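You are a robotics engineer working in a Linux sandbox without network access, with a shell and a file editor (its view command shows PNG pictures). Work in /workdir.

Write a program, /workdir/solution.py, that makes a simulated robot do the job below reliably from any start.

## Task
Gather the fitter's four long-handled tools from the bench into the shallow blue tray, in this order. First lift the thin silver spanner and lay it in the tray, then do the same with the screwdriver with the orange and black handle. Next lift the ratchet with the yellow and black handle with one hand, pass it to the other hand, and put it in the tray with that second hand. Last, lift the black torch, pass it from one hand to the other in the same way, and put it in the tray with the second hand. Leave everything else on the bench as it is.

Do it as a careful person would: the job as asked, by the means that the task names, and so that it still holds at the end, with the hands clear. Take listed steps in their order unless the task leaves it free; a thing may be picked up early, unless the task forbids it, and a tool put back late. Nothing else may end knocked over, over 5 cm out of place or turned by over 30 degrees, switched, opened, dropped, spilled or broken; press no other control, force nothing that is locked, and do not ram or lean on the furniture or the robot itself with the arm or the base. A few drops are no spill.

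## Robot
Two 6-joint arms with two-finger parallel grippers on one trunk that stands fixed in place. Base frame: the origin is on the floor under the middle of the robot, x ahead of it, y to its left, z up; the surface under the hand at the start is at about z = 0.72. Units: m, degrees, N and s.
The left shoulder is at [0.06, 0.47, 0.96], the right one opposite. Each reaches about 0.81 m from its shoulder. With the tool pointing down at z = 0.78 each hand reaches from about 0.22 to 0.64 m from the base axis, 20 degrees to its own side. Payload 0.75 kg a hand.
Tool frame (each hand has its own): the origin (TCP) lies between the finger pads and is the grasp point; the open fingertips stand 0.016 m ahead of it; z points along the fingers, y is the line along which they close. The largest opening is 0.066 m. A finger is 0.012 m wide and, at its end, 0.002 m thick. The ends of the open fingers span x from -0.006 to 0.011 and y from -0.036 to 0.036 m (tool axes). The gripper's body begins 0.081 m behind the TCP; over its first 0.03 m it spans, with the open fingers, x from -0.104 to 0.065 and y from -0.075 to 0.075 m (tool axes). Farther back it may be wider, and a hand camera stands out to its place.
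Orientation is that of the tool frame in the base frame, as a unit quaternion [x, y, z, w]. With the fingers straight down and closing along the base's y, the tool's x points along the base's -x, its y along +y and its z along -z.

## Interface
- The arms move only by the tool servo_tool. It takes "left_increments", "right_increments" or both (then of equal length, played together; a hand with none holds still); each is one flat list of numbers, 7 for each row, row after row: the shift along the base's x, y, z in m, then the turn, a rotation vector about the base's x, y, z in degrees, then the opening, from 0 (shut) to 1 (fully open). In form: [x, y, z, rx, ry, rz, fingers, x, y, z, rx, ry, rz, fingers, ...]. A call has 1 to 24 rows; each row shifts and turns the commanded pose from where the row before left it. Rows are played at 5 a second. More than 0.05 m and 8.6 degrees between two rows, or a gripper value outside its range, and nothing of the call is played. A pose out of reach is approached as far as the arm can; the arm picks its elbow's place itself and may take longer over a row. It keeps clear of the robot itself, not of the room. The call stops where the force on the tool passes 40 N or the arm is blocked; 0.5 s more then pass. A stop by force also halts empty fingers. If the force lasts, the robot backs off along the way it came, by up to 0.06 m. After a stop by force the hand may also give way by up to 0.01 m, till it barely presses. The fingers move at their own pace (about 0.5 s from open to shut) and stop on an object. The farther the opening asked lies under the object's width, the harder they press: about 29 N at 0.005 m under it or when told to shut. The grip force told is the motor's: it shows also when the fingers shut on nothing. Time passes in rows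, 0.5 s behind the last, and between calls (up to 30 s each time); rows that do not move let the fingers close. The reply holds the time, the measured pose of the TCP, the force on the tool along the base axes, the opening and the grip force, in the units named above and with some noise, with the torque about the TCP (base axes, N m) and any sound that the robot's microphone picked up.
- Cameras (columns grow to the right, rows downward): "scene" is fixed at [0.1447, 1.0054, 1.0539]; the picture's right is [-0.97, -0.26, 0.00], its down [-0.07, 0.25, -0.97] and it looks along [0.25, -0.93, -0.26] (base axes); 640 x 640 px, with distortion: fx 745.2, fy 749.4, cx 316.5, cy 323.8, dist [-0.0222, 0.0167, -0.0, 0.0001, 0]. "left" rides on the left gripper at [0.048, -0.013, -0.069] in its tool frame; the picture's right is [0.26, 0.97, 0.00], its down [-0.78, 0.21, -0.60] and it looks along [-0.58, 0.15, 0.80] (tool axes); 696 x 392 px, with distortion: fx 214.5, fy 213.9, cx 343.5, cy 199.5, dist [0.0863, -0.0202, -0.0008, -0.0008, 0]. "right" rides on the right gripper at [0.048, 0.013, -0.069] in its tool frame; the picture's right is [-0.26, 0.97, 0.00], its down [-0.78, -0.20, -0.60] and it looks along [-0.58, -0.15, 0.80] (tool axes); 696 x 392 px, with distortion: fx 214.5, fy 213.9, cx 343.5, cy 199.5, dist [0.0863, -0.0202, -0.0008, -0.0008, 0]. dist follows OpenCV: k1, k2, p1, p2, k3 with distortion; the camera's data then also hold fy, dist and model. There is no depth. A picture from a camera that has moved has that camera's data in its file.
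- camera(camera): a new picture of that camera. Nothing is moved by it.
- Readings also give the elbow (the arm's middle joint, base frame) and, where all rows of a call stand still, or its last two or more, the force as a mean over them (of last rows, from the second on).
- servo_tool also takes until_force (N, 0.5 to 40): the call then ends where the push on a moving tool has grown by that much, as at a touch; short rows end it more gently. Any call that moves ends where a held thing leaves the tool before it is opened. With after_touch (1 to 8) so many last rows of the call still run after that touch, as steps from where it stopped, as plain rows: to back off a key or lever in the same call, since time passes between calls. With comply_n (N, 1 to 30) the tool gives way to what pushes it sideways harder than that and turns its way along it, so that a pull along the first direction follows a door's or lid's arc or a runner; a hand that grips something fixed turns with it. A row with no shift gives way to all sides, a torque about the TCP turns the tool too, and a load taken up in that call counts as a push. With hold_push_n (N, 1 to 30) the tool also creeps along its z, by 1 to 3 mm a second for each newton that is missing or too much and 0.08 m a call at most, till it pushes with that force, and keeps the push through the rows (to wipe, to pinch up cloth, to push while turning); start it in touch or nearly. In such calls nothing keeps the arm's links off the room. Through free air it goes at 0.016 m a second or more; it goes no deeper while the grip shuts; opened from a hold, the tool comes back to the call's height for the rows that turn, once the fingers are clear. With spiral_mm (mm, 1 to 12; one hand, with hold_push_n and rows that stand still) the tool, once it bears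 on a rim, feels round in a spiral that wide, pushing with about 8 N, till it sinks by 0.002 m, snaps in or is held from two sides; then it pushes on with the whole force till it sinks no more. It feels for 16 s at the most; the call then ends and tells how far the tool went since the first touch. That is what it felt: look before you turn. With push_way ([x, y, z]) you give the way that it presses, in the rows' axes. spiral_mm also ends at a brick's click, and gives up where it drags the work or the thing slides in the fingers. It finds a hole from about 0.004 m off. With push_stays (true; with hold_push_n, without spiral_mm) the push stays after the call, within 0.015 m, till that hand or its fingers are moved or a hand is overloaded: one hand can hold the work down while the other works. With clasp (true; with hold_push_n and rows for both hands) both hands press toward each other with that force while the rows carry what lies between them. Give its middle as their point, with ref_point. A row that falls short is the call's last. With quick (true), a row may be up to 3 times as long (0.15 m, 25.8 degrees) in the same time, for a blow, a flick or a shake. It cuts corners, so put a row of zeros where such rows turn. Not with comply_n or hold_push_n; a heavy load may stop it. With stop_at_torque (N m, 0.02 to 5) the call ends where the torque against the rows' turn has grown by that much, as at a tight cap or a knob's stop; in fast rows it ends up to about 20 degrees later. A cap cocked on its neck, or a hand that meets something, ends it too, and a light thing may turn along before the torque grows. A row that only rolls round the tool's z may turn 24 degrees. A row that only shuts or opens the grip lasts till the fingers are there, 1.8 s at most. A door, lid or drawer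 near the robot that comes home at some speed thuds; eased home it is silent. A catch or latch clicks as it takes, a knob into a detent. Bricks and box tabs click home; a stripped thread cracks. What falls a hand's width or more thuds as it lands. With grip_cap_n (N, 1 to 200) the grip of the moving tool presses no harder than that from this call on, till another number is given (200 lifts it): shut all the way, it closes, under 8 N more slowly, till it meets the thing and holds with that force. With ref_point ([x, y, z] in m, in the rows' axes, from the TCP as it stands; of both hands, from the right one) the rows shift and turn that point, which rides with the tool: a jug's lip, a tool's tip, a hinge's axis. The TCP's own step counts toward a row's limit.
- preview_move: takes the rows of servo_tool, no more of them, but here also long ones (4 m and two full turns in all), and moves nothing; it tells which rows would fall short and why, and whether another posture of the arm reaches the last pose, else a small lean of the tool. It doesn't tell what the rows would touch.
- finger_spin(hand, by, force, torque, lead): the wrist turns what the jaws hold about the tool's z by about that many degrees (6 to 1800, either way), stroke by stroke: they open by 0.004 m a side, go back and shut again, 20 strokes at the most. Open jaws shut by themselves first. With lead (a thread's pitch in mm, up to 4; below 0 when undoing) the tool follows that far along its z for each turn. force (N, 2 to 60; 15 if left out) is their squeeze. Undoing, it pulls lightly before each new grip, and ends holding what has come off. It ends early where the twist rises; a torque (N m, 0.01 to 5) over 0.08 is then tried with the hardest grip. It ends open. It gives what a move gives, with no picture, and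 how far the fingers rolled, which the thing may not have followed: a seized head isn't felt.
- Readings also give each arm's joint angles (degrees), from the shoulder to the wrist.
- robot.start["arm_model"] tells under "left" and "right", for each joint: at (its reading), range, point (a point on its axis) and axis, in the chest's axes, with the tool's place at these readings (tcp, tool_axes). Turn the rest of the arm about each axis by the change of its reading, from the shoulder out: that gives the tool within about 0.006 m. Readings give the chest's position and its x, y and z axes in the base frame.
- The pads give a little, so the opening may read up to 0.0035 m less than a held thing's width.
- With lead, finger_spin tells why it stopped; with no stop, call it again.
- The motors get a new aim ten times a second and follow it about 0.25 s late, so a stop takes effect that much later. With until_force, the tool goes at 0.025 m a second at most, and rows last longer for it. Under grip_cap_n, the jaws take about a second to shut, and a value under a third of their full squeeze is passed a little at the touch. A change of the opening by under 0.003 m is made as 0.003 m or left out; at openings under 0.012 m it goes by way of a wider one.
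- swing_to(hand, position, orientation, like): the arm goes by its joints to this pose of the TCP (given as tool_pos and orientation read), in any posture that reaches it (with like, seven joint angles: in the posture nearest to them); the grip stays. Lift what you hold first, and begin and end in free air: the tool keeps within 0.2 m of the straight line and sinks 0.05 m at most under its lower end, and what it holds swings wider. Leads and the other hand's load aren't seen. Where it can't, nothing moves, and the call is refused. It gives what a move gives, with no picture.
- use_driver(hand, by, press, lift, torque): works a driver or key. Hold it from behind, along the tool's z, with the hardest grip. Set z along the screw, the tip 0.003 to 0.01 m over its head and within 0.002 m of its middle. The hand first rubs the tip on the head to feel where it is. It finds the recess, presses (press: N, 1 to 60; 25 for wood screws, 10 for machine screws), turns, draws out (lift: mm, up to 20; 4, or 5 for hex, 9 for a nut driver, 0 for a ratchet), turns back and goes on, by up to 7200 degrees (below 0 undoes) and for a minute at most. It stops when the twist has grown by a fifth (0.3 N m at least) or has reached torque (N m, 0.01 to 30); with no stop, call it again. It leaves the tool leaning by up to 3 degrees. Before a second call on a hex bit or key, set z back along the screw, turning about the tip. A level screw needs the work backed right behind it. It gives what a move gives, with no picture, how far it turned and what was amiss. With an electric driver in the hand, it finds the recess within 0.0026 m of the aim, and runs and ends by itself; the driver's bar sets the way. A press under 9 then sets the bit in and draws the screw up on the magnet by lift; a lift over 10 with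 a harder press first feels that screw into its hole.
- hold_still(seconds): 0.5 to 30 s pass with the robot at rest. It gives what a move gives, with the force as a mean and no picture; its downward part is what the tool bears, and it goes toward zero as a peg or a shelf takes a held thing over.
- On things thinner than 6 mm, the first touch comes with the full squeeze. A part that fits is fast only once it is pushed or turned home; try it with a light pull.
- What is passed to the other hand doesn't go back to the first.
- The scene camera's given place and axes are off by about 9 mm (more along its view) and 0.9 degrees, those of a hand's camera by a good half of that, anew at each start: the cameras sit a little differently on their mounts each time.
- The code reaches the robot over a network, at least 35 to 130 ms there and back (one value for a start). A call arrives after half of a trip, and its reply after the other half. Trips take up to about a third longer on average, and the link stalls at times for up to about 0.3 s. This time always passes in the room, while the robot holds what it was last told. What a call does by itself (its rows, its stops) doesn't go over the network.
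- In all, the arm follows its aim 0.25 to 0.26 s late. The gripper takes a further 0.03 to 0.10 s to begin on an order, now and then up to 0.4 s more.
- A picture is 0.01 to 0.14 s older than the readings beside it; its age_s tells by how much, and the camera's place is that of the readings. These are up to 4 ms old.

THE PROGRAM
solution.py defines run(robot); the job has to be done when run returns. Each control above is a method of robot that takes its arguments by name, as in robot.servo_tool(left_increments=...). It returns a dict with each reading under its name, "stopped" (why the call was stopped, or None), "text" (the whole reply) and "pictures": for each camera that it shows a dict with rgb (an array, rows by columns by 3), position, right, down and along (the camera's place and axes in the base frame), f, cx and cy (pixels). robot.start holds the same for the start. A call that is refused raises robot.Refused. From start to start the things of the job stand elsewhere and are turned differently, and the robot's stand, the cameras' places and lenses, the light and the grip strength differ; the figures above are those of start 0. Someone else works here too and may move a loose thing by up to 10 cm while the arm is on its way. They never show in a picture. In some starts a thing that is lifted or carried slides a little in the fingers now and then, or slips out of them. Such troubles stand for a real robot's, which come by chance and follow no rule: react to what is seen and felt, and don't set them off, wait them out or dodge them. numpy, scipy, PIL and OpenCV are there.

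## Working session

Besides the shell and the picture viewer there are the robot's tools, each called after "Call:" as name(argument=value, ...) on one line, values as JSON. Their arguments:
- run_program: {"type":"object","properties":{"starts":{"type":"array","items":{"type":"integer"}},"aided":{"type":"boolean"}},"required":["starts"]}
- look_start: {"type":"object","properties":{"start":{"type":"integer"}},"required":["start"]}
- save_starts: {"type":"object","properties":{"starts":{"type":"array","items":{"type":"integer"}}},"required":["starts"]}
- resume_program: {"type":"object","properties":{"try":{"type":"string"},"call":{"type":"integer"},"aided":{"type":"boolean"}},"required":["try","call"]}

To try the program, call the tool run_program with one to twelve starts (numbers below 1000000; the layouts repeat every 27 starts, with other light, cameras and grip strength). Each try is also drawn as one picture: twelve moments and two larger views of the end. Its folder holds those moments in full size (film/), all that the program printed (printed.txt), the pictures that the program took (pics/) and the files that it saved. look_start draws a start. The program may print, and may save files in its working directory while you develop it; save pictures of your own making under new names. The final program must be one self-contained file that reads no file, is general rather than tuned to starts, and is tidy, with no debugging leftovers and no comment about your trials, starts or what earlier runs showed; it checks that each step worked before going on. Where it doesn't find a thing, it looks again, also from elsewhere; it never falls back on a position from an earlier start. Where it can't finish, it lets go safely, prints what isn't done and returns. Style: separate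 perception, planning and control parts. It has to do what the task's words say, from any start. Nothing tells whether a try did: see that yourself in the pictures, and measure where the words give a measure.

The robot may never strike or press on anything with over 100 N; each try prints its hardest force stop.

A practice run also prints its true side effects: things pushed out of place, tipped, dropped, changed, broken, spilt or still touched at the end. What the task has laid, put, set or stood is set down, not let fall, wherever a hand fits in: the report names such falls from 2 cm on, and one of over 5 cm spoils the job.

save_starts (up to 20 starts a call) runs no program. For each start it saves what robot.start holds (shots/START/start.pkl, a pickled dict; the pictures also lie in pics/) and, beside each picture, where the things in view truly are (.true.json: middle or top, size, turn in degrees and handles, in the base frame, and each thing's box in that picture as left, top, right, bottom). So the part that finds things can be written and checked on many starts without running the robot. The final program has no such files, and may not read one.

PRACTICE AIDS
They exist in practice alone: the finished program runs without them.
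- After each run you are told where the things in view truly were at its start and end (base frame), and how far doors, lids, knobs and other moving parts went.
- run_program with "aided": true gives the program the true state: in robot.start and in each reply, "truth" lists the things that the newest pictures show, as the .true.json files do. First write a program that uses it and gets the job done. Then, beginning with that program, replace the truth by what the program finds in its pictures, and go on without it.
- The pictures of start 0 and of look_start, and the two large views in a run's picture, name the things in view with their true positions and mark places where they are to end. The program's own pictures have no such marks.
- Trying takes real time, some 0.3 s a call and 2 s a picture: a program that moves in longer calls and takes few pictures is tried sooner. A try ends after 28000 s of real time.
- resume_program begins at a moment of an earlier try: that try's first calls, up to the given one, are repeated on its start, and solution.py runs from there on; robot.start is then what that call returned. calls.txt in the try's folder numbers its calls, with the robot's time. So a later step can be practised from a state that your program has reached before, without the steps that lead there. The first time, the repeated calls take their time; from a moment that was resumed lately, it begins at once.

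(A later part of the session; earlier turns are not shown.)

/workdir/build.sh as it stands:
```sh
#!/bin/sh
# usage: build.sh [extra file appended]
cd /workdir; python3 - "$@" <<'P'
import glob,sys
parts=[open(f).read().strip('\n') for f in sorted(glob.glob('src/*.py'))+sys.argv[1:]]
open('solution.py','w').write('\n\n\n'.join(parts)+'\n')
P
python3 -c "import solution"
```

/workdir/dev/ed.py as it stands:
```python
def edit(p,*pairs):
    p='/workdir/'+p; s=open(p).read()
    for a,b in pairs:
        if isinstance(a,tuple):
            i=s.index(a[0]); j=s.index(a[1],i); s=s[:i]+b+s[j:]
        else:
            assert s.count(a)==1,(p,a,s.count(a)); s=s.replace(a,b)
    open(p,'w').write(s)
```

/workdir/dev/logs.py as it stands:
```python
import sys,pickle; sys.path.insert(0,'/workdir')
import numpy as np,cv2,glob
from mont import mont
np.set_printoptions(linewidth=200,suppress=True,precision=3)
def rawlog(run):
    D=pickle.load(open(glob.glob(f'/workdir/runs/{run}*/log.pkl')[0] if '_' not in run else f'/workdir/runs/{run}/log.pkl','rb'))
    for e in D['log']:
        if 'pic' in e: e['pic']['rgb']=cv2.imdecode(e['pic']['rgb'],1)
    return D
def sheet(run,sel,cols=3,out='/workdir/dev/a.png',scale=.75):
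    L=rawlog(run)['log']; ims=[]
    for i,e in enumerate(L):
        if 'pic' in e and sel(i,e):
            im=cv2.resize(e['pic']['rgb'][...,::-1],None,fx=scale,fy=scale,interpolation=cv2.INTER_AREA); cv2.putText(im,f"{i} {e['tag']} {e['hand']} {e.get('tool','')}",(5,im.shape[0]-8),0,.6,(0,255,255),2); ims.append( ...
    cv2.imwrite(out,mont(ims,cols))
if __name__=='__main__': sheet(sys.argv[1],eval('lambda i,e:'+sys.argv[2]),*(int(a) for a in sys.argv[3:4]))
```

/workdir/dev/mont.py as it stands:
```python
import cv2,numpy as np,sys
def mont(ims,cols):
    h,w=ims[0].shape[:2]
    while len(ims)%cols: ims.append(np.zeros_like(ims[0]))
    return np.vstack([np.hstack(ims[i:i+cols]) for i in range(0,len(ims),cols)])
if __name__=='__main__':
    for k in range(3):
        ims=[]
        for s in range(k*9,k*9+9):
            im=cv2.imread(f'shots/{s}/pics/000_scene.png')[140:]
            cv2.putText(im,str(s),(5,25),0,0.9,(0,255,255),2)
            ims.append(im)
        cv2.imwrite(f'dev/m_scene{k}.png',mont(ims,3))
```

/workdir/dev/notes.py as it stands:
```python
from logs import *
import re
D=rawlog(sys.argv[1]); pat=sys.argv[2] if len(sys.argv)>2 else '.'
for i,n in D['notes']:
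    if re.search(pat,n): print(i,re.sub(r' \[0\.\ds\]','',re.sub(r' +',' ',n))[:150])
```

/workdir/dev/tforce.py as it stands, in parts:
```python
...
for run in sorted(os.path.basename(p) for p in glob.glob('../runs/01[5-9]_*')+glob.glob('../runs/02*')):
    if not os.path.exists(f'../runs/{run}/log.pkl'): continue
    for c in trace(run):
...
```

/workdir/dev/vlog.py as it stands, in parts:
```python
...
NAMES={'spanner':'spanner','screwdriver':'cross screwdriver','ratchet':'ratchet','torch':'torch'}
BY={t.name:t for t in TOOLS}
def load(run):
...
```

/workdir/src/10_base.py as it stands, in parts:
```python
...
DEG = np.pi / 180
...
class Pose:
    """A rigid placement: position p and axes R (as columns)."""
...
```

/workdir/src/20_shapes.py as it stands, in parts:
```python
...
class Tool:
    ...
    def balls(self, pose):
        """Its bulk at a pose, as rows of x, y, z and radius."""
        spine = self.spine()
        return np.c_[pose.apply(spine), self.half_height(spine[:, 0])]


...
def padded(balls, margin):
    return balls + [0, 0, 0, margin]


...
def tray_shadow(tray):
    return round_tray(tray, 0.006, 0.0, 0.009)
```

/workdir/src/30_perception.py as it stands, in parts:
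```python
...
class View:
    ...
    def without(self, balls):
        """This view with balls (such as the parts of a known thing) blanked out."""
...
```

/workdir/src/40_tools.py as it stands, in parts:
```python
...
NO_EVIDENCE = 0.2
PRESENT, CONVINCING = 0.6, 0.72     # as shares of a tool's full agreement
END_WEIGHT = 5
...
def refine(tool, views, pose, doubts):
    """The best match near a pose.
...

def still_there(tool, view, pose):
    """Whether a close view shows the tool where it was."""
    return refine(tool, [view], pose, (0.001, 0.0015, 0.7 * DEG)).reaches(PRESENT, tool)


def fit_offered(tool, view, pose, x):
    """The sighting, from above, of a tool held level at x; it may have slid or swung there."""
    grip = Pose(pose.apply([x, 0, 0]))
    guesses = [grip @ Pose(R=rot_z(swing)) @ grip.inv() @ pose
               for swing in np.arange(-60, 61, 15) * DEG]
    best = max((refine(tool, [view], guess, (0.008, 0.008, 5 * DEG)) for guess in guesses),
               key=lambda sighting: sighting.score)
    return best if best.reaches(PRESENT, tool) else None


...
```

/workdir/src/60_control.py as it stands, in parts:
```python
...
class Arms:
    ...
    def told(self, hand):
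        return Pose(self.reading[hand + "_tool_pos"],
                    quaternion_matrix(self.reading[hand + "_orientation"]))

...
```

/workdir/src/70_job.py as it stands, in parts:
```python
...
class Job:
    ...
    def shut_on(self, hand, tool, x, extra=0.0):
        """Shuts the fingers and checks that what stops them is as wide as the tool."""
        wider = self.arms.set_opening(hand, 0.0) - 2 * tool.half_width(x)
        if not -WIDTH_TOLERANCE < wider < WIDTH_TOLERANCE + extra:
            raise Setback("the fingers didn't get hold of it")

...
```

View /workdir/dev/a.png

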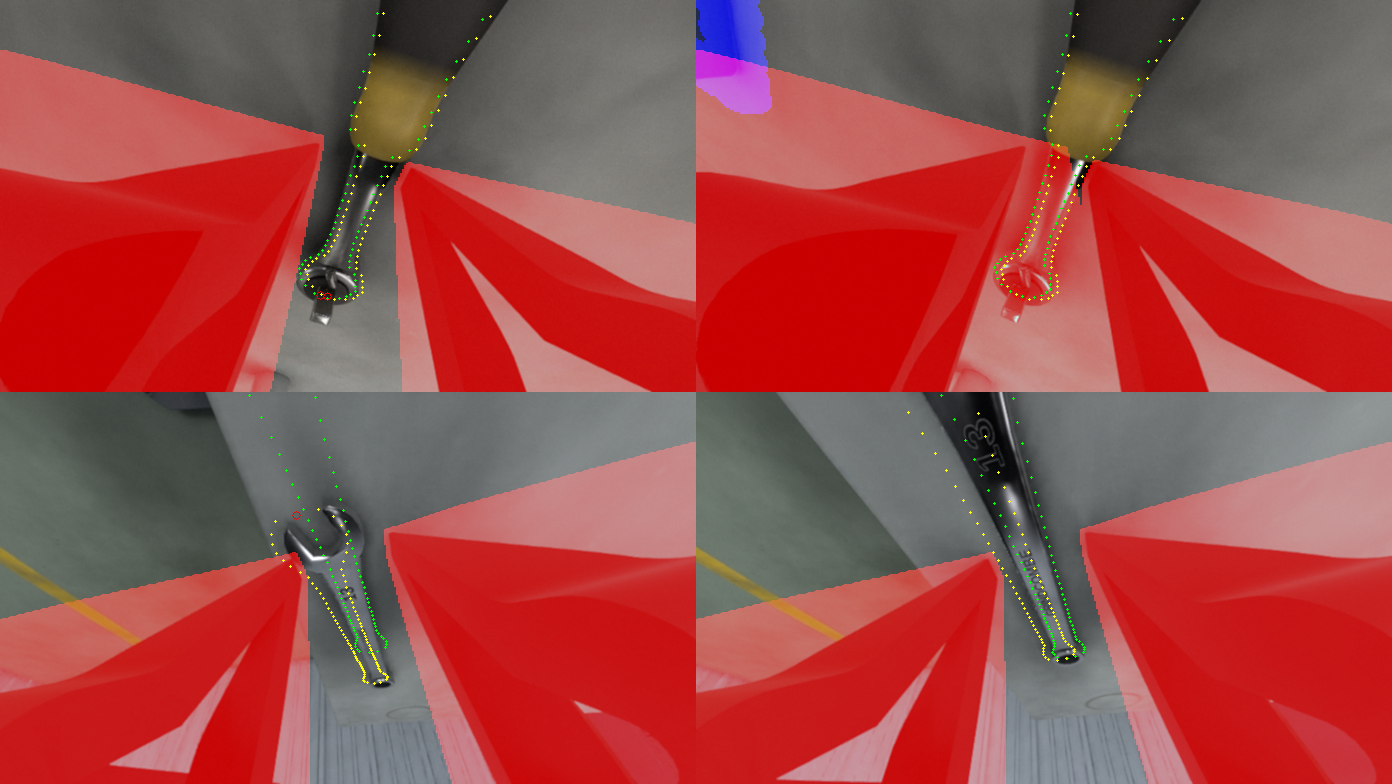

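```bash
cd /workdir/dev; cat > tstill.py <<'E'
from vlog import *
import warnings; warnings.simplefilter('ignore')
out=[]
for run in sys.argv[1:]:
    D,M,E,tray=load(run); prev={}
    for e in E:
        if e['tag']=='inspect': prev[e['tool']]=e['T'].get(NAMES[e['tool']]); n=0
        if e['tag']!='confirm': continue
        tool=BY[e['tool']]; P={n:Pose(*v) for n,v in e['places'].items()}; ex=P.pop(tool.name); n+=1
        v=e['view'].without(np.concatenate([tray_shadow(Pose(*e['tray']))]+[padded(BY[n].balls(p),.004) for n,p in P.items() if not(n=='spanner' and n in e['laid'])]))
        a,b=prev[tool.name],e['T'][NAMES[tool.name]]
        if a is None: continue
        moved=np.linalg.norm(np.subtract(a['centre'],b['centre']))
        f=lambda p:refine(tool,[v],p,(0.001,0.0015,0.7*DEG))
        s=f(ex); sh={d:f(ex@Pose([d,0,0])) for d in(-.06,-.04,-.02,.02,.04,.06)}
        out.append((run,e['k'],tool.name,n,round(moved,3),round(v.opening,3),s.agreement,s.seen,{d:(x.agreement,x.seen) for d,x in sh.items()}))
pickle.dump(out,open(f'/tmp/still_{sys.argv[1]}.pkl','wb'))
E
cd ..; ./build.sh; cd dev; rm -f /tmp/still_*; R=$(cd ../runs; ls -d 01[5-9]_* 02*_* | grep -v '018_start42\|018_start52\|021_start71'); export OMP_NUM_THREADS=1 OPENBLAS_NUM_THREADS=1; time (echo $R | xargs -n 7 -P 2 python tstill.py)
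cat > tstill2.py <<'E'
import pickle,glob,numpy as np
np.set_printoptions(linewidth=200,precision=2,suppress=True)
O=sum((pickle.load(open(f,'rb')) for f in glob.glob('/tmp/still_*.pkl')),[])
for t in('spanner','screwdriver','ratchet','torch'):
  for n in(1,2):
    A=[o for o in O if o[2]==t and o[3]==n and o[4]<.004]
    print(t,n,len(A),'agree',np.sort([o[6] for o in A])[[0,1,2,3,len(A)//4,len(A)//2,-1]],'seen',np.sort([o[7] for o in A])[:4],'open',np.sort([o[5] for o in A])[:3]*1000)
    for d in(-.06,-.04,-.02,.02,.04,.06): print('     ',d,'agree med/max',np.percentile([o[8][d][0] for o in A],[50,90,100]),'minus own',np.percentile([o[8][d][0]-o[6] for o in A],[50,90,100])) if t=='spanner' or abs(d)==.04 else 0
print([(o[0][9:],o[2][:3],o[3],float(o[4]),round(float(o[6]),2),round(float(o[7]),2)) for o in O if o[4]>=.004])
E
python tstill2.py
```

```text
spanner 1 59 agree [0.36 0.39 0.4  0.42 0.44 0.48 0.59] seen [0.6  0.75 0.75 0.76] open [37. 38. 38.]
      -0.06 agree med/max [0.36 0.44 0.5 ] minus own [-0.14 -0.02  0.07]
      -0.04 agree med/max [0.38 0.47 0.54] minus own [-0.08  0.02  0.07]
      -0.02 agree med/max [0.42 0.5  0.61] minus own [-0.03  0.03  0.05]
      0.02 agree med/max [0.42 0.49 0.53] minus own [-0.07 -0.03  0.02]
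      0.04 agree med/max [0.38 0.47 0.48] minus own [-0.12 -0.04 -0.01]
      0.06 agree med/max [0.36 0.48 0.52] minus own [-0.12 -0.01  0.03]
spanner 2 56 agree [0.38 0.38 0.38 0.4  0.45 0.48 0.62] seen [0.57 0.72 0.73 0.74] open [37. 37. 37.]
      -0.06 agree med/max [0.38 0.46 0.52] minus own [-0.11  0.    0.08]
      -0.04 agree med/max [0.4  0.48 0.52] minus own [-0.07  0.02  0.08]
      -0.02 agree med/max [0.44 0.52 0.56] minus own [-0.03  0.06  0.12]
      0.02 agree med/max [0.42 0.51 0.57] minus own [-0.06  0.    0.05]
      0.04 agree med/max [0.37 0.47 0.54] minus own [-0.11 -0.01  0.01]
      0.06 agree med/max [0.38 0.5  0.53] minus own [-0.12  0.    0.07]
screwdriver 1 57 agree [0.53 0.55 0.56 0.56 0.6  0.64 0.76] seen [0.5  0.52 0.53 0.55] open [44. 48. 51.]
      -0.04 agree med/max [0.12 0.19 0.24] minus own [-0.5  -0.38 -0.35]
      0.04 agree med/max [0.11 0.15 0.22] minus own [-0.52 -0.42 -0.36]
screwdriver 2 55 agree [0.46 0.47 0.48 0.49 0.54 0.57 0.72] seen [0.44 0.45 0.47 0.5 ] open [44. 48. 51.]
      -0.04 agree med/max [0.12 0.18 0.26] minus own [-0.44 -0.35 -0.29]
      0.04 agree med/max [0.1  0.15 0.19] minus own [-0.45 -0.39 -0.31]
ratchet 1 60 agree [0.55 0.55 0.57 0.57 0.61 0.63 0.82] seen [0.32 0.55 0.58 0.63] open [29. 29. 36.]
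      -0.04 agree med/max [0.19 0.26 0.31] minus own [-0.44 -0.36 -0.23]
      0.04 agree med/max [0.16 0.21 0.23] minus own [-0.47 -0.4  -0.37]
ratchet 2 59 agree [0.49 0.51 0.51 0.51 0.57 0.6  0.89] seen [0.22 0.46 0.55 0.57] open [29. 29. 36.]
      -0.04 agree med/max [0.24 0.29 0.31] minus own [-0.37 -0.31 -0.25]
      0.04 agree med/max [0.19 0.24 0.28] minus own [-0.41 -0.34 -0.31]
torch 1 63 agree [0.39 0.42 0.48 0.48 0.54 0.56 0.71] seen [0.46 0.53 0.6  0.62] open [39. 39. 39.]
      -0.04 agree med/max [0.32 0.4  0.5 ] minus own [-0.24 -0.17  0.02]
      0.04 agree med/max [0.34 0.41 0.47] minus own [-0.21 -0.17 -0.11]
torch 2 59 agree [0.34 0.37 0.37 0.4  0.47 0.51 0.66] seen [0.34 0.49 0.51 0.65] open [38. 39. 54.]
      -0.04 agree med/max [0.35 0.45 0.52] minus own [-0.16 -0.07  0.14]
      0.04 agree med/max [0.29 0.37 0.52] minus own [-0.21 -0.16 -0.07]
[('25', 'rat', 1, 0.067, 0.06, 0.63), ('105', 'tor', 1, 0.081, -0.06, 0.88), ('47', 'scr', 1, 0.071, -0.04, 1.0), ('159', 'scr', 1, 0.101, -0.02, 0.64), ('186', 'spa', 1, 0.059, 0.31, 0.8), ('186', 'spa', 2, 0.061, 0.34, 0.77), ('13', 'rat', 1, 0.083, -0.03, 0.68), ('19', 'scr', 1, 0.058, 0.09, 1.0), ('69', 'spa', 1, 0.085, -0.06, 0.78), ('70', 'spa', 2, 0.004, 0.42, 0.77), ('72', 'spa', 1, 0.058, -0.05, 0.86), ('58', 'scr', 1, 0.065, 0.0, 0.57), ('37', 'spa', 2, 0.075, -0.01, 0.78), ('56', 'tor', 1, 0.096, -0.07, 0.85), ('128', 'spa', 2, 0.06, -0.02, 0.82), ('109', 'rat', 1, 0.085, -0.05, 0.89), ('111', 'spa', 1, 0.098, -0.05, 0.83)]
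real	1m58.825s
user	3m36.875s
sys	0m2.176s
```

```bash
cd /workdir/dev; python - <<'E'
from ed import edit
edit('src/40_tools.py',
('''PRESENT, CONVINCING = 0.6, 0.72     # as shares of a tool's full agreement''','''FAINT, PRESENT, CONVINCING = 0.48, 0.6, 0.72    # as shares of a tool's full agreement'''),
(('''def still_there(''','''def fit_offered'''),'''def still_there(tool, view, pose):
    """Whether a close view shows the tool where it was, as far as the fingers let it be seen."""
    sighting = refine(tool, [view], pose, (0.001, 0.0015, 0.7 * DEG))
    return sighting.agreement > FAINT * tool.full_agreement or sighting.seen < 0.1


'''))
E
cd ..; ./build.sh dev/spy.py; python -c "import solution"
```

```text
(no output)
```

Call:
run_program(starts=[108,113,114,115,117,118,119], aided=true)

```text
start 108: the program ran to its end; ended at 392 s after 201 calls; force stops 0; side effects: none; picture: runs/024_start108/film.png
truly, at the start (base frame, m): spanner middle [0.32, -0.409, 0.724], turned 111.0 degrees; work tray top [0.369, -0.113, 0.722], turned 51.0 degrees; cross screwdriver middle [0.466, 0.277, 0.735], turned -156.0 degrees; ratchet middle [0.49, 0.113, 0.736], turned -14.0 degrees; work tray middle [0.369, -0.113, 0.731], turned 51.0 degrees; torch middle [0.464, 0.488, 0.742], turned 80.0 degrees; cleaner spray bottle trigger middle [0.596, -0.283, 0.9], turned to -0.0 degrees (shut 0.0, open 20.0); cleaner spray bottle middle [0.612, -0.31, 0.832], turned -60.0 degrees; red-taped reject bush middle [0.63, -0.01, 0.756], turned -90.0 degrees; oil bottle cap middle [0.622, -0.48, 0.897], turned -90.0 degrees; grooved bush middle [0.65, 0.11, 0.756], turned -90.0 degrees; parts scale tare button middle [0.754, -0.065, 0.739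], slid to -0.0 (shut 0.0, open 0.002); way oil bottle middle [0.622, -0.48, 0.811], turned -90.0 degrees; metal sleeve middle [0.652, 0.22, 0.755], turned -90.0 degrees
truly, at the end (base frame, m): spanner middle [0.363, -0.082, 0.728], turned -127.0 degrees; work tray top [0.369, -0.113, 0.722], turned 51.0 degrees; cross screwdriver middle [0.369, -0.112, 0.732], turned -129.0 degrees; ratchet middle [0.322, -0.083, 0.736], turned -130.0 degrees; work tray middle [0.369, -0.113, 0.731], turned 51.0 degrees; torch middle [0.385, -0.153, 0.739], turned -129.0 degrees; cleaner spray bottle trigger middle [0.596, -0.283, 0.9], turned to -0.0 degrees (shut 0.0, open 20.0); oil bottle cap middle [0.622, -0.48, 0.897], turned -90.0 degrees; cleaner spray bottle middle [0.612, -0.31, 0.832], turned -60.0 degrees; way oil bottle middle [0.622, -0.48, 0.811], turned -90.0 degrees; rubber stamp middle [0.622, 0.34, 0.759], turned -80.0 degrees
truly, parts that move: cleaner spray bottle trigger turns from 0 (shut) to 20 (open) degrees: -0 at the start, -0 to -0 on the way, -0 at the end; parts scale tare button slides from 0 (shut) to 2 (open) mm: -0 at the start, -0 to -0 on the way, -0 at the end; gauge plunger slides from 0 (shut) to 14 (open) mm: -0 at the start, -0 to -0 on the way, -0 at the end; press ram slides from 0 (shut) to 19 (open) mm: 0 at the start, 0 to 0 on the way, 0 at the end; press lever turns from 0 (shut) to 58 (open) degrees: -0 at the start, -0 to -0 on the way, -0 at the end; right bench drawer slides from 0 (shut) to 340 (open) mm: 0 at the start, 0 to 0 on the way, 0 at the end; left bench drawer slides from 0 (shut) to 340 (open) mm: 0 at the start, 0 to 0 on the way, 0 at the end
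The spanner: it has been moved.
All four lie in the tray.

start 113: the program ran to its end; ended at 381 s after 183 calls; force stops 0; side effects: none; picture: runs/024_start113/film.png
truly, at the start (base frame, m): spanner middle [0.451, -0.226, 0.724], turned 86.0 degrees; work tray top [0.297, -0.077, 0.722], turned 87.0 degrees; cross screwdriver middle [0.357, 0.207, 0.735], turned -176.0 degrees; ratchet middle [0.531, 0.078, 0.736], turned 95.0 degrees; work tray middle [0.297, -0.077, 0.731], turned 87.0 degrees; torch middle [0.402, 0.383, 0.742], turned 19.0 degrees; cleaner spray bottle trigger middle [0.554, -0.229, 0.9], turned to -0.0 degrees (shut 0.0, open 20.0); metal sleeve middle [0.61, 0.274, 0.755], turned -90.0 degrees; cleaner spray bottle middle [0.57, -0.256, 0.832], turned -60.0 degrees; red-taped reject bush middle [0.63, -0.01, 0.756], turned -90.0 degrees; rubber stamp middle [0.58, 0.394, 0.759], turned -80.0 degrees; grooved bush middle [0.65, 0.11, 0.756], turned -90.0 degrees; oil bottle cap middle [0.58, -0.426, 0.897], turned -90.0 degrees
truly, at the end (base frame, m): spanner middle [0.319, -0.062, 0.728], turned -93.0 degrees; work tray top [0.298, -0.078, 0.722], turned 87.0 degrees; cross screwdriver middle [0.289, -0.064, 0.739], turned -93.0 degrees; ratchet middle [0.344, -0.09, 0.737], turned 89.0 degrees; work tray middle [0.298, -0.078, 0.731], turned 87.0 degrees; torch middle [0.257, -0.105, 0.739], turned -92.0 degrees; oil bottle cap middle [0.58, -0.426, 0.897], turned -90.0 degrees; cleaner spray bottle trigger middle [0.554, -0.229, 0.9], turned to -0.0 degrees (shut 0.0, open 20.0); way oil bottle middle [0.58, -0.426, 0.811], turned -90.0 degrees; cleaner spray bottle middle [0.57, -0.256, 0.832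], turned -60.0 degrees; rubber stamp middle [0.58, 0.394, 0.759], turned -80.0 degrees; metal sleeve middle [0.61, 0.274, 0.755], turned -90.0 degrees
truly, parts that move: cleaner spray bottle trigger turns from 0 (shut) to 20 (open) degrees: -0 at the start, -0 to -0 on the way, -0 at the end; gauge plunger slides from 0 (shut) to 14 (open) mm: -0 at the start, -0 to -0 on the way, -0 at the end; press ram slides from 0 (shut) to 19 (open) mm: 0 at the start, 0 to 0 on the way, 0 at the end; press lever turns from 0 (shut) to 58 (open) degrees: -0 at the start, -0 to -0 on the way, -0 at the end; right bench drawer slides from 0 (shut) to 340 (open) mm: 0 at the start, 0 to 0 on the way, 0 at the end; left bench drawer slides from 0 (shut) to 340 (open) mm: 0 at the start, 0 to 0 on the way, 0 at the end; parts scale tare button slides from 0 (shut) to 2 (open) mm: -0 at the start, -0 to -0 on the way, -0 at the end
All four lie in the tray.

start 114: the program ran to its end; ended at 412 s after 220 calls; force stops 0; side effects: none; picture: runs/024_start114/film.png
truly, at the start (base frame, m): spanner middle [0.352, -0.295, 0.724], turned 164.0 degrees; work tray top [0.322, -0.053, 0.722], turned 109.0 degrees; cross screwdriver middle [0.362, 0.359, 0.735], turned -15.0 degrees; ratchet middle [0.348, 0.197, 0.736], turned 29.0 degrees; work tray middle [0.322, -0.053, 0.731], turned 109.0 degrees; torch middle [0.421, 0.572, 0.742], turned 157.0 degrees; cleaner spray bottle trigger middle [0.504, -0.194, 0.9], turned to -0.0 degrees (shut 0.0, open 20.0); rubber stamp middle [0.53, 0.429, 0.759], turned -80.0 degrees; cleaner spray bottle middle [0.52, -0.221, 0.832], turned -60.0 degrees; metal sleeve middle [0.56, 0.309, 0.755], turned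 -90.0 degrees; red-taped reject bush middle [0.58, -0.01, 0.756], turned -90.0 degrees; grooved bush middle [0.6, 0.11, 0.756], turned -90.0 degrees; marker pen middle [0.655, 0.55, 0.729], turned -96.0 degrees; oil bottle cap middle [0.53, -0.391, 0.897], turned -90.0 degrees
truly, at the end (base frame, m): spanner middle [0.304, -0.044, 0.728], turned -69.0 degrees; work tray top [0.328, -0.054, 0.722], turned 109.0 degrees; cross screwdriver middle [0.338, -0.045, 0.739], turned -70.0 degrees; ratchet middle [0.281, -0.075, 0.737], turned -73.0 degrees; work tray middle [0.328, -0.054, 0.731], turned 109.0 degrees; torch middle [0.382, -0.075, 0.739], turned -70.0 degrees; oil bottle cap middle [0.53, -0.391, 0.897], turned -90.0 degrees; cleaner spray bottle trigger middle [0.504, -0.194, 0.9], turned to -0.0 degrees (shut 0.0, open 20.0); way oil bottle middle [0.53, -0.391, 0.811], turned -90.0 degrees; rubber stamp middle [0.53, 0.429, 0.759], turned -80.0 degrees; cleaner spray bottle middle [0.52, -0.221, 0.832], turned -60.0 degrees; metal sleeve middle [0.56, 0.309, 0.755], turned -90.0 degrees
truly, parts that move: cleaner spray bottle trigger turns from 0 (shut) to 20 (open) degrees: -0 at the start, -0 to -0 on the way, -0 at the end; gauge plunger slides from 0 (shut) to 14 (open) mm: -0 at the start, -0 to -0 on the way, -0 at the end; parts scale tare button slides from 0 (shut) to 2 (open) mm: -0 at the start, -0 to -0 on the way, -0 at the end; press ram slides from 0 (shut) to 19 (open) mm: 0 at the start, 0 to 0 on the way, 0 at the end; press lever turns from 0 (shut) to 58 (open) degrees: -0 at the start, -0 to -0 on the way, -0 at the end
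The spanner: stopped in row 3 (right hand): the held thing left the tool.
The torch: stopped in row 6 (left hand): the held thing left the tool.
All four lie in the tray.

start 115: the program ran to its end; ended at 363 s after 179 calls; force stops 0; side effects: none; picture: runs/024_start115/film.png
truly, at the start (base frame, m): spanner middle [0.291, -0.347, 0.724], turned -168.0 degrees; work tray top [0.301, -0.062, 0.722], turned -14.0 degrees; cross screwdriver middle [0.38, 0.356, 0.735], turned 0.0 degrees; ratchet middle [0.429, 0.195, 0.736], turned 10.0 degrees; work tray middle [0.301, -0.062, 0.731], turned -14.0 degrees; torch middle [0.39, 0.615, 0.742], turned 52.0 degrees; cleaner spray bottle trigger middle [0.504, -0.178, 0.9], turned to -0.0 degrees (shut 0.0, open 20.0); metal sleeve middle [0.56, 0.326, 0.755], turned -90.0 degrees; rubber stamp middle [0.53, 0.446, 0.759], turned -80.0 degrees; cleaner spray bottle middle [0.52, -0.205, 0.832], turned -60.0 degrees; red-taped reject bush middle [0.58, -0.06, 0.756], turned -90.0 degrees; grooved bush middle [0.6, 0.06, 0.756], turned -90.0 degrees; oil bottle cap middle [0.53, -0.374, 0.897], turned -90.0 degrees; marker pen middle [0.655, 0.5, 0.729], turned -96.0 degrees
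truly, at the end (base frame, m): spanner middle [0.291, -0.035, 0.728], turned -14.0 degrees; work tray top [0.302, -0.062, 0.722], turned -14.0 degrees; cross screwdriver middle [0.296, -0.071, 0.739], turned -13.0 degrees; ratchet middle [0.326, -0.011, 0.736], turned -13.0 degrees; work tray middle [0.302, -0.062, 0.731], turned -14.0 degrees; torch middle [0.325, -0.116, 0.739], turned -16.0 degrees; oil bottle cap middle [0.53, -0.374, 0.897], turned -90.0 degrees; way oil bottle middle [0.53, -0.374, 0.811], turned -90.0 degrees; cleaner spray bottle trigger middle [0.504, -0.178, 0.9], turned to -0.0 degrees (shut 0.0, open 20.0); rubber stamp middle [0.53, 0.446, 0.759], turned -80.0 degrees; cleaner spray bottle middle [0.52, -0.205, 0.832], turned -60.0 degrees; metal sleeve middle [0.56, 0.326, 0.755], turned -90.0 degrees
truly, parts that move: cleaner spray bottle trigger turns from 0 (shut) to 20 (open) degrees: -0 at the start, -0 to -0 on the way, -0 at the end; gauge plunger slides from 0 (shut) to 14 (open) mm: -0 at the start, -0 to -0 on the way, -0 at the end; parts scale tare button slides from 0 (shut) to 2 (open) mm: -0 at the start, -0 to -0 on the way, -0 at the end; press ram slides from 0 (shut) to 19 (open) mm: 0 at the start, 0 to 0 on the way, 0 at the end; press lever turns from 0 (shut) to 58 (open) degrees: -0 at the start, -0 to -0 on the way, -0 at the end; right bench drawer slides from 0 (shut) to 340 (open) mm: 0 at the start, 0 to 0 on the way, 0 at the end
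All four lie in the tray.

start 117: the program ran to its end; ended at 361 s after 186 calls; force stops 0; side effects: none; picture: runs/024_start117/film.png
truly, at the start (base frame, m): spanner middle [0.395, -0.287, 0.724], turned 115.0 degrees; work tray top [0.37, 0.049, 0.722], turned -161.0 degrees; cross screwdriver middle [0.33, 0.401, 0.735], turned -36.0 degrees; ratchet middle [0.448, 0.269, 0.736], turned 173.0 degrees; work tray middle [0.37, 0.049, 0.731], turned -161.0 degrees; torch middle [0.388, 0.669, 0.742], turned 113.0 degrees; cleaner spray bottle trigger middle [0.554, -0.105, 0.9], turned to -0.0 degrees (shut 0.0, open 20.0); metal sleeve middle [0.61, 0.398, 0.755], turned -90.0 degrees; rubber stamp middle [0.58, 0.518, 0.759], turned -80.0 degrees; cleaner spray bottle middle [0.57, -0.132, 0.832], turned -60.0 degrees; red-taped reject bush middle [0.63, -0.01, 0.756], turned -90.0 degrees; grooved bush middle [0.65, 0.11, 0.756], turned -90.0 degrees; marker pen middle [0.705, 0.55, 0.729], turned -96.0 degrees; right bench drawer middle [0.395, -0.207, 0.594], slid to 0.0 (shut 0.0, open 0.34)
truly, at the end (base frame, m): spanner middle [0.353, 0.029, 0.728], turned -158.0 degrees; work tray top [0.37, 0.049, 0.722], turned -161.0 degrees; cross screwdriver middle [0.373, 0.065, 0.739], turned -159.0 degrees; ratchet middle [0.34, 0.095, 0.737], turned -162.0 degrees; work tray middle [0.37, 0.049, 0.731], turned -161.0 degrees; torch middle [0.365, -0.002, 0.739], turned 18.0 degrees; oil bottle cap middle [0.58, -0.302, 0.897], turned -90.0 degrees; way oil bottle middle [0.58, -0.302, 0.811], turned -90.0 degrees; rubber stamp middle [0.58, 0.518, 0.759], turned -80.0 degrees; metal sleeve middle [0.61, 0.398, 0.755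], turned -90.0 degrees; cleaner spray bottle trigger middle [0.554, -0.105, 0.9], turned to -0.0 degrees (shut 0.0, open 20.0)
truly, parts that move: cleaner spray bottle trigger turns from 0 (shut) to 20 (open) degrees: -0 at the start, -0 to -0 on the way, -0 at the end; right bench drawer slides from 0 (shut) to 340 (open) mm: 0 at the start, 0 to 0 on the way, 0 at the end; gauge plunger slides from 0 (shut) to 14 (open) mm: -0 at the start, -0 to -0 on the way, -0 at the end; press ram slides from 0 (shut) to 19 (open) mm: 0 at the start, 0 to 0 on the way, 0 at the end; press lever turns from 0 (shut) to 58 (open) degrees: -0 at the start, -0 to -0 on the way, -0 at the end; left bench drawer slides from 0 (shut) to 340 (open) mm: 0 at the start, 0 to 0 on the way, 0 at the end; parts scale tare button slides from 0 (shut) to 2 (open) mm: -0 at the start, -0 to -0 on the way, -0 at the end
The screwdriver: it has been moved.
All four lie in the tray.

start 118: the program ran to its end; ended at 433 s after 230 calls; force stops 0; side effects: none; picture: runs/024_start118/film.png
truly, at the start (base frame, m): spanner middle [0.355, -0.425, 0.724], turned 116.0 degrees; work tray top [0.332, -0.17, 0.722], turned -106.0 degrees; cross screwdriver middle [0.297, 0.296, 0.735], turned -84.0 degrees; ratchet middle [0.414, 0.174, 0.736], turned -97.0 degrees; work tray middle [0.332, -0.17, 0.731], turned -106.0 degrees; torch middle [0.375, 0.482, 0.742], turned -143.0 degrees; cleaner spray bottle trigger middle [0.504, -0.248, 0.9], turned to -0.0 degrees (shut 0.0, open 20.0); cleaner spray bottle middle [0.52, -0.275, 0.832], turned -60.0 degrees; oil bottle cap middle [0.53, -0.445, 0.897], turned -90.0 degrees; metal sleeve middle [0.56, 0.255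, 0.755], turned -90.0 degrees; grooved bush middle [0.6, 0.11, 0.756], turned -90.0 degrees; rubber stamp middle [0.53, 0.375, 0.759], turned -80.0 degrees; way oil bottle middle [0.53, -0.445, 0.811], turned -90.0 degrees; red-taped reject bush middle [0.58, -0.01, 0.756], turned -90.0 degrees; gauge plunger middle [0.775, -0.25, 0.901], slid to -0.0 (shut 0.0, open 0.014); press ram middle [0.75, -0.45, 0.896], slid to 0.0 (shut 0.0, open 0.019)
truly, at the end (base frame, m): spanner middle [0.314, -0.136, 0.728], turned -104.0 degrees; work tray top [0.324, -0.16, 0.722], turned -106.0 degrees; cross screwdriver middle [0.327, -0.164, 0.732], turned -107.0 degrees; ratchet middle [0.283, -0.141, 0.736], turned -107.0 degrees; work tray middle [0.324, -0.16, 0.731], turned -106.0 degrees; torch middle [0.354, -0.203, 0.742], turned -104.0 degrees; oil bottle cap middle [0.53, -0.445, 0.897], turned -90.0 degrees; cleaner spray bottle trigger middle [0.504, -0.248, 0.9], turned to -0.0 degrees (shut 0.0, open 20.0); way oil bottle middle [0.53, -0.445, 0.811], turned -90.0 degrees; cleaner spray bottle middle [0.52, -0.275, 0.832], turned -60.0 degrees; rubber stamp middle [0.53, 0.375, 0.759], turned -80.0 degrees; metal sleeve middle [0.56, 0.255, 0.755], turned -90.0 degrees
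truly, parts that move: cleaner spray bottle trigger turns from 0 (shut) to 20 (open) degrees: -0 at the start, -0 to -0 on the way, -0 at the end; gauge plunger slides from 0 (shut) to 14 (open) mm: -0 at the start, -0 to -0 on the way, -0 at the end; press ram slides from 0 (shut) to 19 (open) mm: 0 at the start, 0 to 0 on the way, 0 at the end; parts scale tare button slides from 0 (shut) to 2 (open) mm: -0 at the start, -0 to -0 on the way, -0 at the end; press lever turns from 0 (shut) to 58 (open) degrees: -0 at the start, -0 to -0 on the way, -0 at the end
The spanner: stopped in row 8 (right hand): the held thing left the tool.
The torch: stopped in row 5 (left hand): the held thing left the tool.
All four lie in the tray.

start 119: the program ran to its end; ended at 369 s after 181 calls; force stops 0; side effects: none; picture: runs/024_start119/film.png
truly, at the start (base frame, m): spanner middle [0.345, -0.309, 0.724], turned -10.0 degrees; work tray top [0.358, -0.038, 0.722], turned 159.0 degrees; cross screwdriver middle [0.38, 0.336, 0.735], turned 0.0 degrees; ratchet middle [0.419, 0.207, 0.736], turned -47.0 degrees; work tray middle [0.358, -0.038, 0.731], turned 159.0 degrees; torch middle [0.414, 0.58, 0.742], turned -162.0 degrees; rubber stamp middle [0.53, 0.426, 0.759], turned -80.0 degrees; cleaner spray bottle trigger middle [0.504, -0.197, 0.9], turned to -0.0 degrees (shut 0.0, open 20.0); metal sleeve middle [0.56, 0.306, 0.755], turned -90.0 degrees; cleaner spray bottle middle [0.52, -0.224, 0.832], turned -60.0 degrees; marker pen middle [0.655, 0.5, 0.729], turned -96.0 degrees; red-taped reject bush middle [0.58, -0.06, 0.756], turned -90.0 degrees; grooved bush middle [0.6, 0.06, 0.756], turned -90.0 degrees; oil bottle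 cap middle [0.53, -0.394, 0.897], turned -90.0 degrees
truly, at the end (base frame, m): spanner middle [0.334, -0.05, 0.728], turned -16.0 degrees; work tray top [0.36, -0.04, 0.722], turned 159.0 degrees; cross screwdriver middle [0.357, -0.028, 0.739], turned -20.0 degrees; ratchet middle [0.361, -0.088, 0.736], turned -21.0 degrees; work tray middle [0.36, -0.04, 0.731], turned 159.0 degrees; torch middle [0.41, -0.009, 0.739], turned -24.0 degrees; oil bottle cap middle [0.53, -0.394, 0.897], turned -90.0 degrees; cleaner spray bottle trigger middle [0.504, -0.197, 0.9], turned to -0.0 degrees (shut 0.0, open 20.0); way oil bottle middle [0.53, -0.394, 0.811], turned -90.0 degrees; cleaner spray bottle middle [0.52, -0.224, 0.832], turned -60.0 degrees; rubber stamp middle [0.53, 0.426, 0.759], turned -80.0 degrees; metal sleeve middle [0.56, 0.306, 0.755], turned -90.0 degrees
truly, parts that move: cleaner spray bottle trigger turns from 0 (shut) to 20 (open) degrees: -0 at the start, -0 to -0 on the way, -0 at the end; gauge plunger slides from 0 (shut) to 14 (open) mm: -0 at the start, -0 to -0 on the way, -0 at the end; parts scale tare button slides from 0 (shut) to 2 (open) mm: -0 at the start, -0 to -0 on the way, -0 at the end; press ram slides from 0 (shut) to 19 (open) mm: 0 at the start, 0 to 0 on the way, 0 at the end; press lever turns from 0 (shut) to 58 (open) degrees: -0 at the start, -0 to -0 on the way, -0 at the end
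All four lie in the tray.
```

```bash
cd /workdir/dev; cat > tslip.py <<'E'
from logs import *
for run in sys.argv[1:]:
    D=pickle.load(open(f'../runs/{run}/log.pkl','rb')); L=D['log']; tool=''; last=None
    for i,e in enumerate(L):
        tool=e.get('tool') or tool
        if e['tag']=='call' and 'left the tool' in (e['reading']['stopped'] or ''):
            h='left' if '(left hand' in e['reading']['stopped'] else 'right'
            print(run,i,tool,e['where'][-3:],h,'z',round(e['reading'][h+'_tool_pos'][2],3),'before',round(next(x for x in L[i-1::-1] if x['tag']=='call')['reading'][h+'_opening'],4),e['reading']['stopped'][11:17])
        t=next((t for t in e.get('truth') or [] if t['name']=='work tray' and 'centre' in t),None)
        if t:
            if last is not None and np.linalg.norm(np.subtract(t['centre'],last))>.0045: print(run,i,tool,e['tag'],'tray moved',np.subtract(t['centre'],last)[:2]*1000)
            last=t['centre']
E
python tslip.py $(cd ../runs; ls -d 01[5679]_* 02[234]_*)
```

```text
016_start12 54 spanner ['lift', 'rise', 'follow'] right z 0.838 before 0.0126 row 6 
017_start22 150 screwdriver ['lift', 'rise', 'follow'] left z 0.843 before 0.0332 row 8 
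019_start42 81 spanner inspect tray moved [ 0. -5.]
022_start106 177 torch inspect tray moved [-5. -4.]
022_start128 147 ratchet inspect tray moved [0. 7.]
022_start132 80 screwdriver ['lift', 'rise', 'follow'] left z 0.824 before 0.0317 row 6 
023_start110 145 ratchet inspect tray moved [-1.  5.]
023_start111 119 screwdriver inspect tray moved [-3. -6.]
023_start112 129 ratchet ['lift', 'rise', 'follow'] left z 0.813 before 0.0162 row 5 
023_start112 142 ratchet ['lift', 'rise', 'follow'] left z 0.816 before 0.016 row 5 
023_start159 73 spanner inspect tray moved [-5. -5.]
023_start186 92 spanner inspect tray moved [-2. -5.]
023_start186 162 torch ['lift', 'rise', 'follow'] left z 0.841 before 0.0275 row 7 
024_start114 61 spanner ['close_in', 'close_in', 'follow'] right z 0.752 before 0.0127 row 3 
024_start114 81 spanner watch_tray tray moved [6. 1.]
024_start114 165 torch ['offer', 'travel', 'follow'] left z 0.854 before 0.0276 row 6 
024_start118 55 spanner ['lift', 'rise', 'follow'] right z 0.843 before 0.0132 row 8 
024_start118 124 screwdriver inspect tray moved [-1.  7.]
024_start118 177 torch ['lift', 'rise', 'follow'] left z 0.821 before 0.0275 row 5 
```

```bash
cd /workdir/runs; ls 020_start55 | head; grep -il "drop\|fall\|fell" 02*/*.txt | head; python ../dev/notes.py 024_start114 2>/dev/null | sed -n '/==== spanner/,/==== screw/p' | cut -c1-130 | head -40; cat ../dev/inject.py
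```

```text
calls.txt
film
film.png
log.pkl
pics
printed.txt
solution.py
020_start55/printed.txt
020_start61/printed.txt
020_start63/printed.txt
020_start65/printed.txt
020_start66/printed.txt
020_start67/printed.txt
021_start68/printed.txt
021_start69/printed.txt
021_start70/printed.txt
021_start72/printed.txt
45 ==== spanner
45 plan_laying spanner right cost 5.8 at [21. 18. 6.] tilt 0
45 plan_grasp spanner right>right cost 0.1 open 0.038 tilt 0
45 plan_laying spanner left cost 13676.2 at [ 21. -48. 6.] tilt 24
45 plan_grasp spanner left>left cost 13670.1 open 0.038 tilt 24
47 search_tool spanner 1 0.54/1.00 at [ 0.357 -0.293 0.724] 163
47 plan_laying spanner right cost 5.7 at [21. 18. 6.] tilt 0
47 plan_grasp spanner right>right cost 0.0 open 0.038 tilt 0
49 still_there spanner True 0.53/0.83 at [ 0.356 -0.293 0.724] 162
51 close_in right short -0.4 off [-0. -0. 0.]
53 still_there spanner True 0.52/0.81 at [ 0.357 -0.292 0.724] 163
54 set_opening right 0.000 -> 0.0129
55 plan_laying spanner right cost 5.7 at [21. 18. 6.] tilt 0
60 fit_tray ('[ 1. -1. 0.] 0.1', 1)
62 >>>> The spanner: stopped in row 3 (right hand): the held thing left the tool.
63 set_opening left 0.014 -> 0.0141
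65 set_opening right 0.014 -> 0.0141
67 plan_laying spanner left cost 4.8 at [21. 18. 6.] tilt 12
67 plan_grasp spanner left>left cost 0.5 open 0.038 tilt 12
67 plan_laying spanner right cost 5.7 at [21. 21. 6.] tilt 0
67 plan_grasp spanner right>right cost 0.0 open 0.038 tilt 0
70 fit_tray ('[ 1. -0. 0.] -0.0', 1)
70 search_tool spanner 1 0.58/1.00 at [ 0.304 -0.036 0.724] -69
70 plan_laying spanner left cost 4.0 at [ 21. -21. 6.] tilt 12
70 plan_grasp spanner left>left cost 0.5 open 0.038 tilt 12
72 still_there spanner True 0.50/0.82 at [ 0.303 -0.036 0.726] -72
74 close_in left short -0.1 off [1. 1. 0.]
76 still_there spanner True 0.42/0.77 at [ 0.304 -0.035 0.726] -70
77 set_opening left 0.000 -> 0.0127
78 plan_laying spanner left cost 3.6 at [21. 21. 6.] tilt 13
82 fit_tray ('[-3. -5. 0.] -0.6', 1)
86 close_in left short 3.3 off [-3. 1. -3.]
87 set_opening left 0.021 -> 0.0207
92 fit_tray ('[-3. -1. 0.] -0.1', 1)
92 search_tool spanner 1 0.55/1.00 at [ 0.305 -0.04 0.726] -73
92 lies_in spanner True [20. 23. 6.] -2
92 ==== screwdriver
import os
def _ticket():
    for k in range(100):
        try: os.close(os.open(f'/tmp/ticket{k}',os.O_CREAT|os.O_EXCL)); return k
        except FileExistsError: pass
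FAULTS=[('ratchet','examine_offer'),('torch','examine_offer'),('ratchet','watch_tray'),('torch','carry'),('spanner','carry'),('screwdriver','carry'),
        ('torch','rise'),('ratchet','carry'),('torch','watch_tray'),('screwdriver','watch_tray'),('ratchet','rise'),('spanner','watch_tray')]
FAULT=[]
def _maybe(s,where):
    if not FAULT: FAULT.extend([FAULTS[_ticket()%len(FAULTS)],True]); print('fault',FAULT[0])
    if FAULT[1] and s.load and FAULT[0]==(s.load.tool.name,where):
        FAULT[1]=False; h=s.load.hand; s.arms.set_opening(h,s.arms.opening(h)+.008); s.arms.set_opening(h,0); raise Stopped('injected drop')
def _inj(name,where,before):
    fn=getattr(Job,name)
    def _w(s,*a,**k):
        if before: _maybe(s,where)
        r=fn(s,*a,**k)
        if not before: _maybe(s,where)
        return r
    setattr(Job,name,_w)
_inj('examine_offer','examine_offer',False); _inj('watch_tray','watch_tray',False); _inj('rise','rise',False)
_hover=Job.hover
def _h(s,stance):
    s.travel(s.load.hand,raised(s.load.hand,stance.pose,CARRY_HEIGHT)); _maybe(s,'carry'); _hover(s,stance)
Job.hover=_h
```

```bash
cd /workdir; sed -n 1,94p src/10_base.py; sed -n 33,82p src/20_shapes.py; cat build.sh
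```

```text
"""Gather the spanner, screwdriver, ratchet and torch into the blue tray.

The arms' readings are off by constant joint offsets, so the program first calibrates both
arms and their cameras against the fingertips and the tray.  It then fetches the tools one
by one, looking again before every grasp, pass and set-down and checking each afterwards.

Parts: geometry, known shapes, perception, planning, control, the job.
Lengths are in metres and angles in radians; poses are in the base frame unless named otherwise.
"""
import copy
import itertools
from dataclasses import dataclass, replace
from functools import cached_property, lru_cache

import cv2
import numpy as np
from scipy import ndimage, optimize
from scipy.spatial.transform import Rotation


# ======================================================================================
# Geometry
# ======================================================================================

DEG = np.pi / 180
UP = np.array([0.0, 0.0, 1.0])
HANDS = ("left", "right")
SIDE = {"left": 1, "right": -1}
OTHER = {"left": "right", "right": "left"}
DOWNWARD = np.diag([-1.0, 1.0, -1.0])


def rot_x(angle):
    c, s = np.cos(angle), np.sin(angle)
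    return np.array([[1, 0, 0], [0, c, -s], [0, s, c]])


def rot_y(angle):
    c, s = np.cos(angle), np.sin(angle)
    return np.array([[c, 0, s], [0, 1, 0], [-s, 0, c]])


def rot_z(angle):
    c, s = np.cos(angle), np.sin(angle)
    return np.array([[c, -s, 0], [s, c, 0], [0, 0, 1]])


def rotation(vector):
    return cv2.Rodrigues(np.array(vector, float))[0]


def rotation_vector(matrix):
    skew = (matrix - matrix.T)[[2, 0, 1], [1, 2, 0]] / 2
    sine = np.linalg.norm(skew)
    return skew * np.arctan2(sine, (np.trace(matrix) - 1) / 2) / max(sine, 1e-12)


def quaternion_matrix(quaternion):
    x, y, z, w = np.array(quaternion) / np.linalg.norm(quaternion)
    cross = np.array([[0, -z, y], [z, 0, -x], [-y, x, 0]])
    return np.eye(3) + 2 * w * cross + 2 * cross @ cross


def unit(vectors):
    return vectors / np.maximum(np.linalg.norm(vectors, axis=-1, keepdims=True), 1e-12)


def ramp(value, zero, one):
    return np.clip((value - zero) / (one - zero), 0, 1)


def lattice(*axes):
    return np.stack(np.meshgrid(*axes, indexing="ij"), -1)


class Pose:
    """A rigid placement: position p and axes R (as columns)."""

    def __init__(self, p=(0, 0, 0), R=None):
        self.p = np.array(p, float)
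        self.R = np.eye(3) if R is None else np.array(R, float)

    def __matmul__(self, other):
        return Pose(self.p + self.R @ other.p, self.R @ other.R)

    def inv(self):
        return Pose(-self.R.T @ self.p, self.R.T)

    def apply(self, points):
        return np.asarray(points) @ self.R.T + self.p

    def local(self, points):
        return (np.asarray(points) - self.p) @ self.R



@dataclass(frozen=True)
class Tool:
    """A long thing.  Its frame: x along it towards the working end, z up when it lies."""
    name: str
    outline: tuple      # (x, half width) along it
    bands: tuple        # (from x, to x, look)
    full_agreement: float   # how well a clear picture of it matches the outline and the bands
    height: float       # of its axis above what it lies on, at x = 0
    slope: float        # of its axis when it lies
    balance: float      # x at which one hand alone holds it best
    grip_range: tuple   # between these x it can be held
    pass_grips: tuple   # x of the giving and of the taking hand; empty if it can't be passed
    must_pass: bool = False
    flat: bool = False

    def half_width(self, x):
        return np.interp(x, *zip(*self.outline))

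    def half_height(self, x):
        width = self.half_width(x)
        if self.flat:
            return np.minimum(width, self.height)
        return np.minimum(width, self.height + self.slope * np.asarray(x))

    def can_be_held_at(self, x):
        return self.grip_range[0] <= x <= self.grip_range[1]

    @property
    def half_length(self):
        return self.outline[-1][0]

    def lying(self, x, y, yaw, support=BENCH):
        return Pose([x, y, support + self.height], rot_z(yaw) @ rot_y(-self.slope))

    def spine(self, spacing=0.01):
        """Points along the axis, in the tool's frame."""
        x = np.linspace(-1, 1, int(2 * self.half_length / spacing) + 1) * self.half_length
        return np.c_[x, 0 * x, 0 * x]

    def ends(self, pose):
        return pose.apply(np.outer([-1, 1], [self.half_length, 0, 0]))

    def balls(self, pose):
        """Its bulk at a pose, as rows of x, y, z and radius."""
        spine = self.spine()
        return np.c_[pose.apply(spine), self.half_height(spine[:, 0])]


#!/bin/sh
# usage: build.sh [extra file appended]
cd /workdir; python3 - "$@" <<'P'
import glob,sys
parts=[open(f).read().strip('\n') for f in sorted(glob.glob('src/*.py'))+sys.argv[1:]]
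open('solution.py','w').write('\n\n\n'.join(parts)+'\n')
P
python3 -c "import solution"
```

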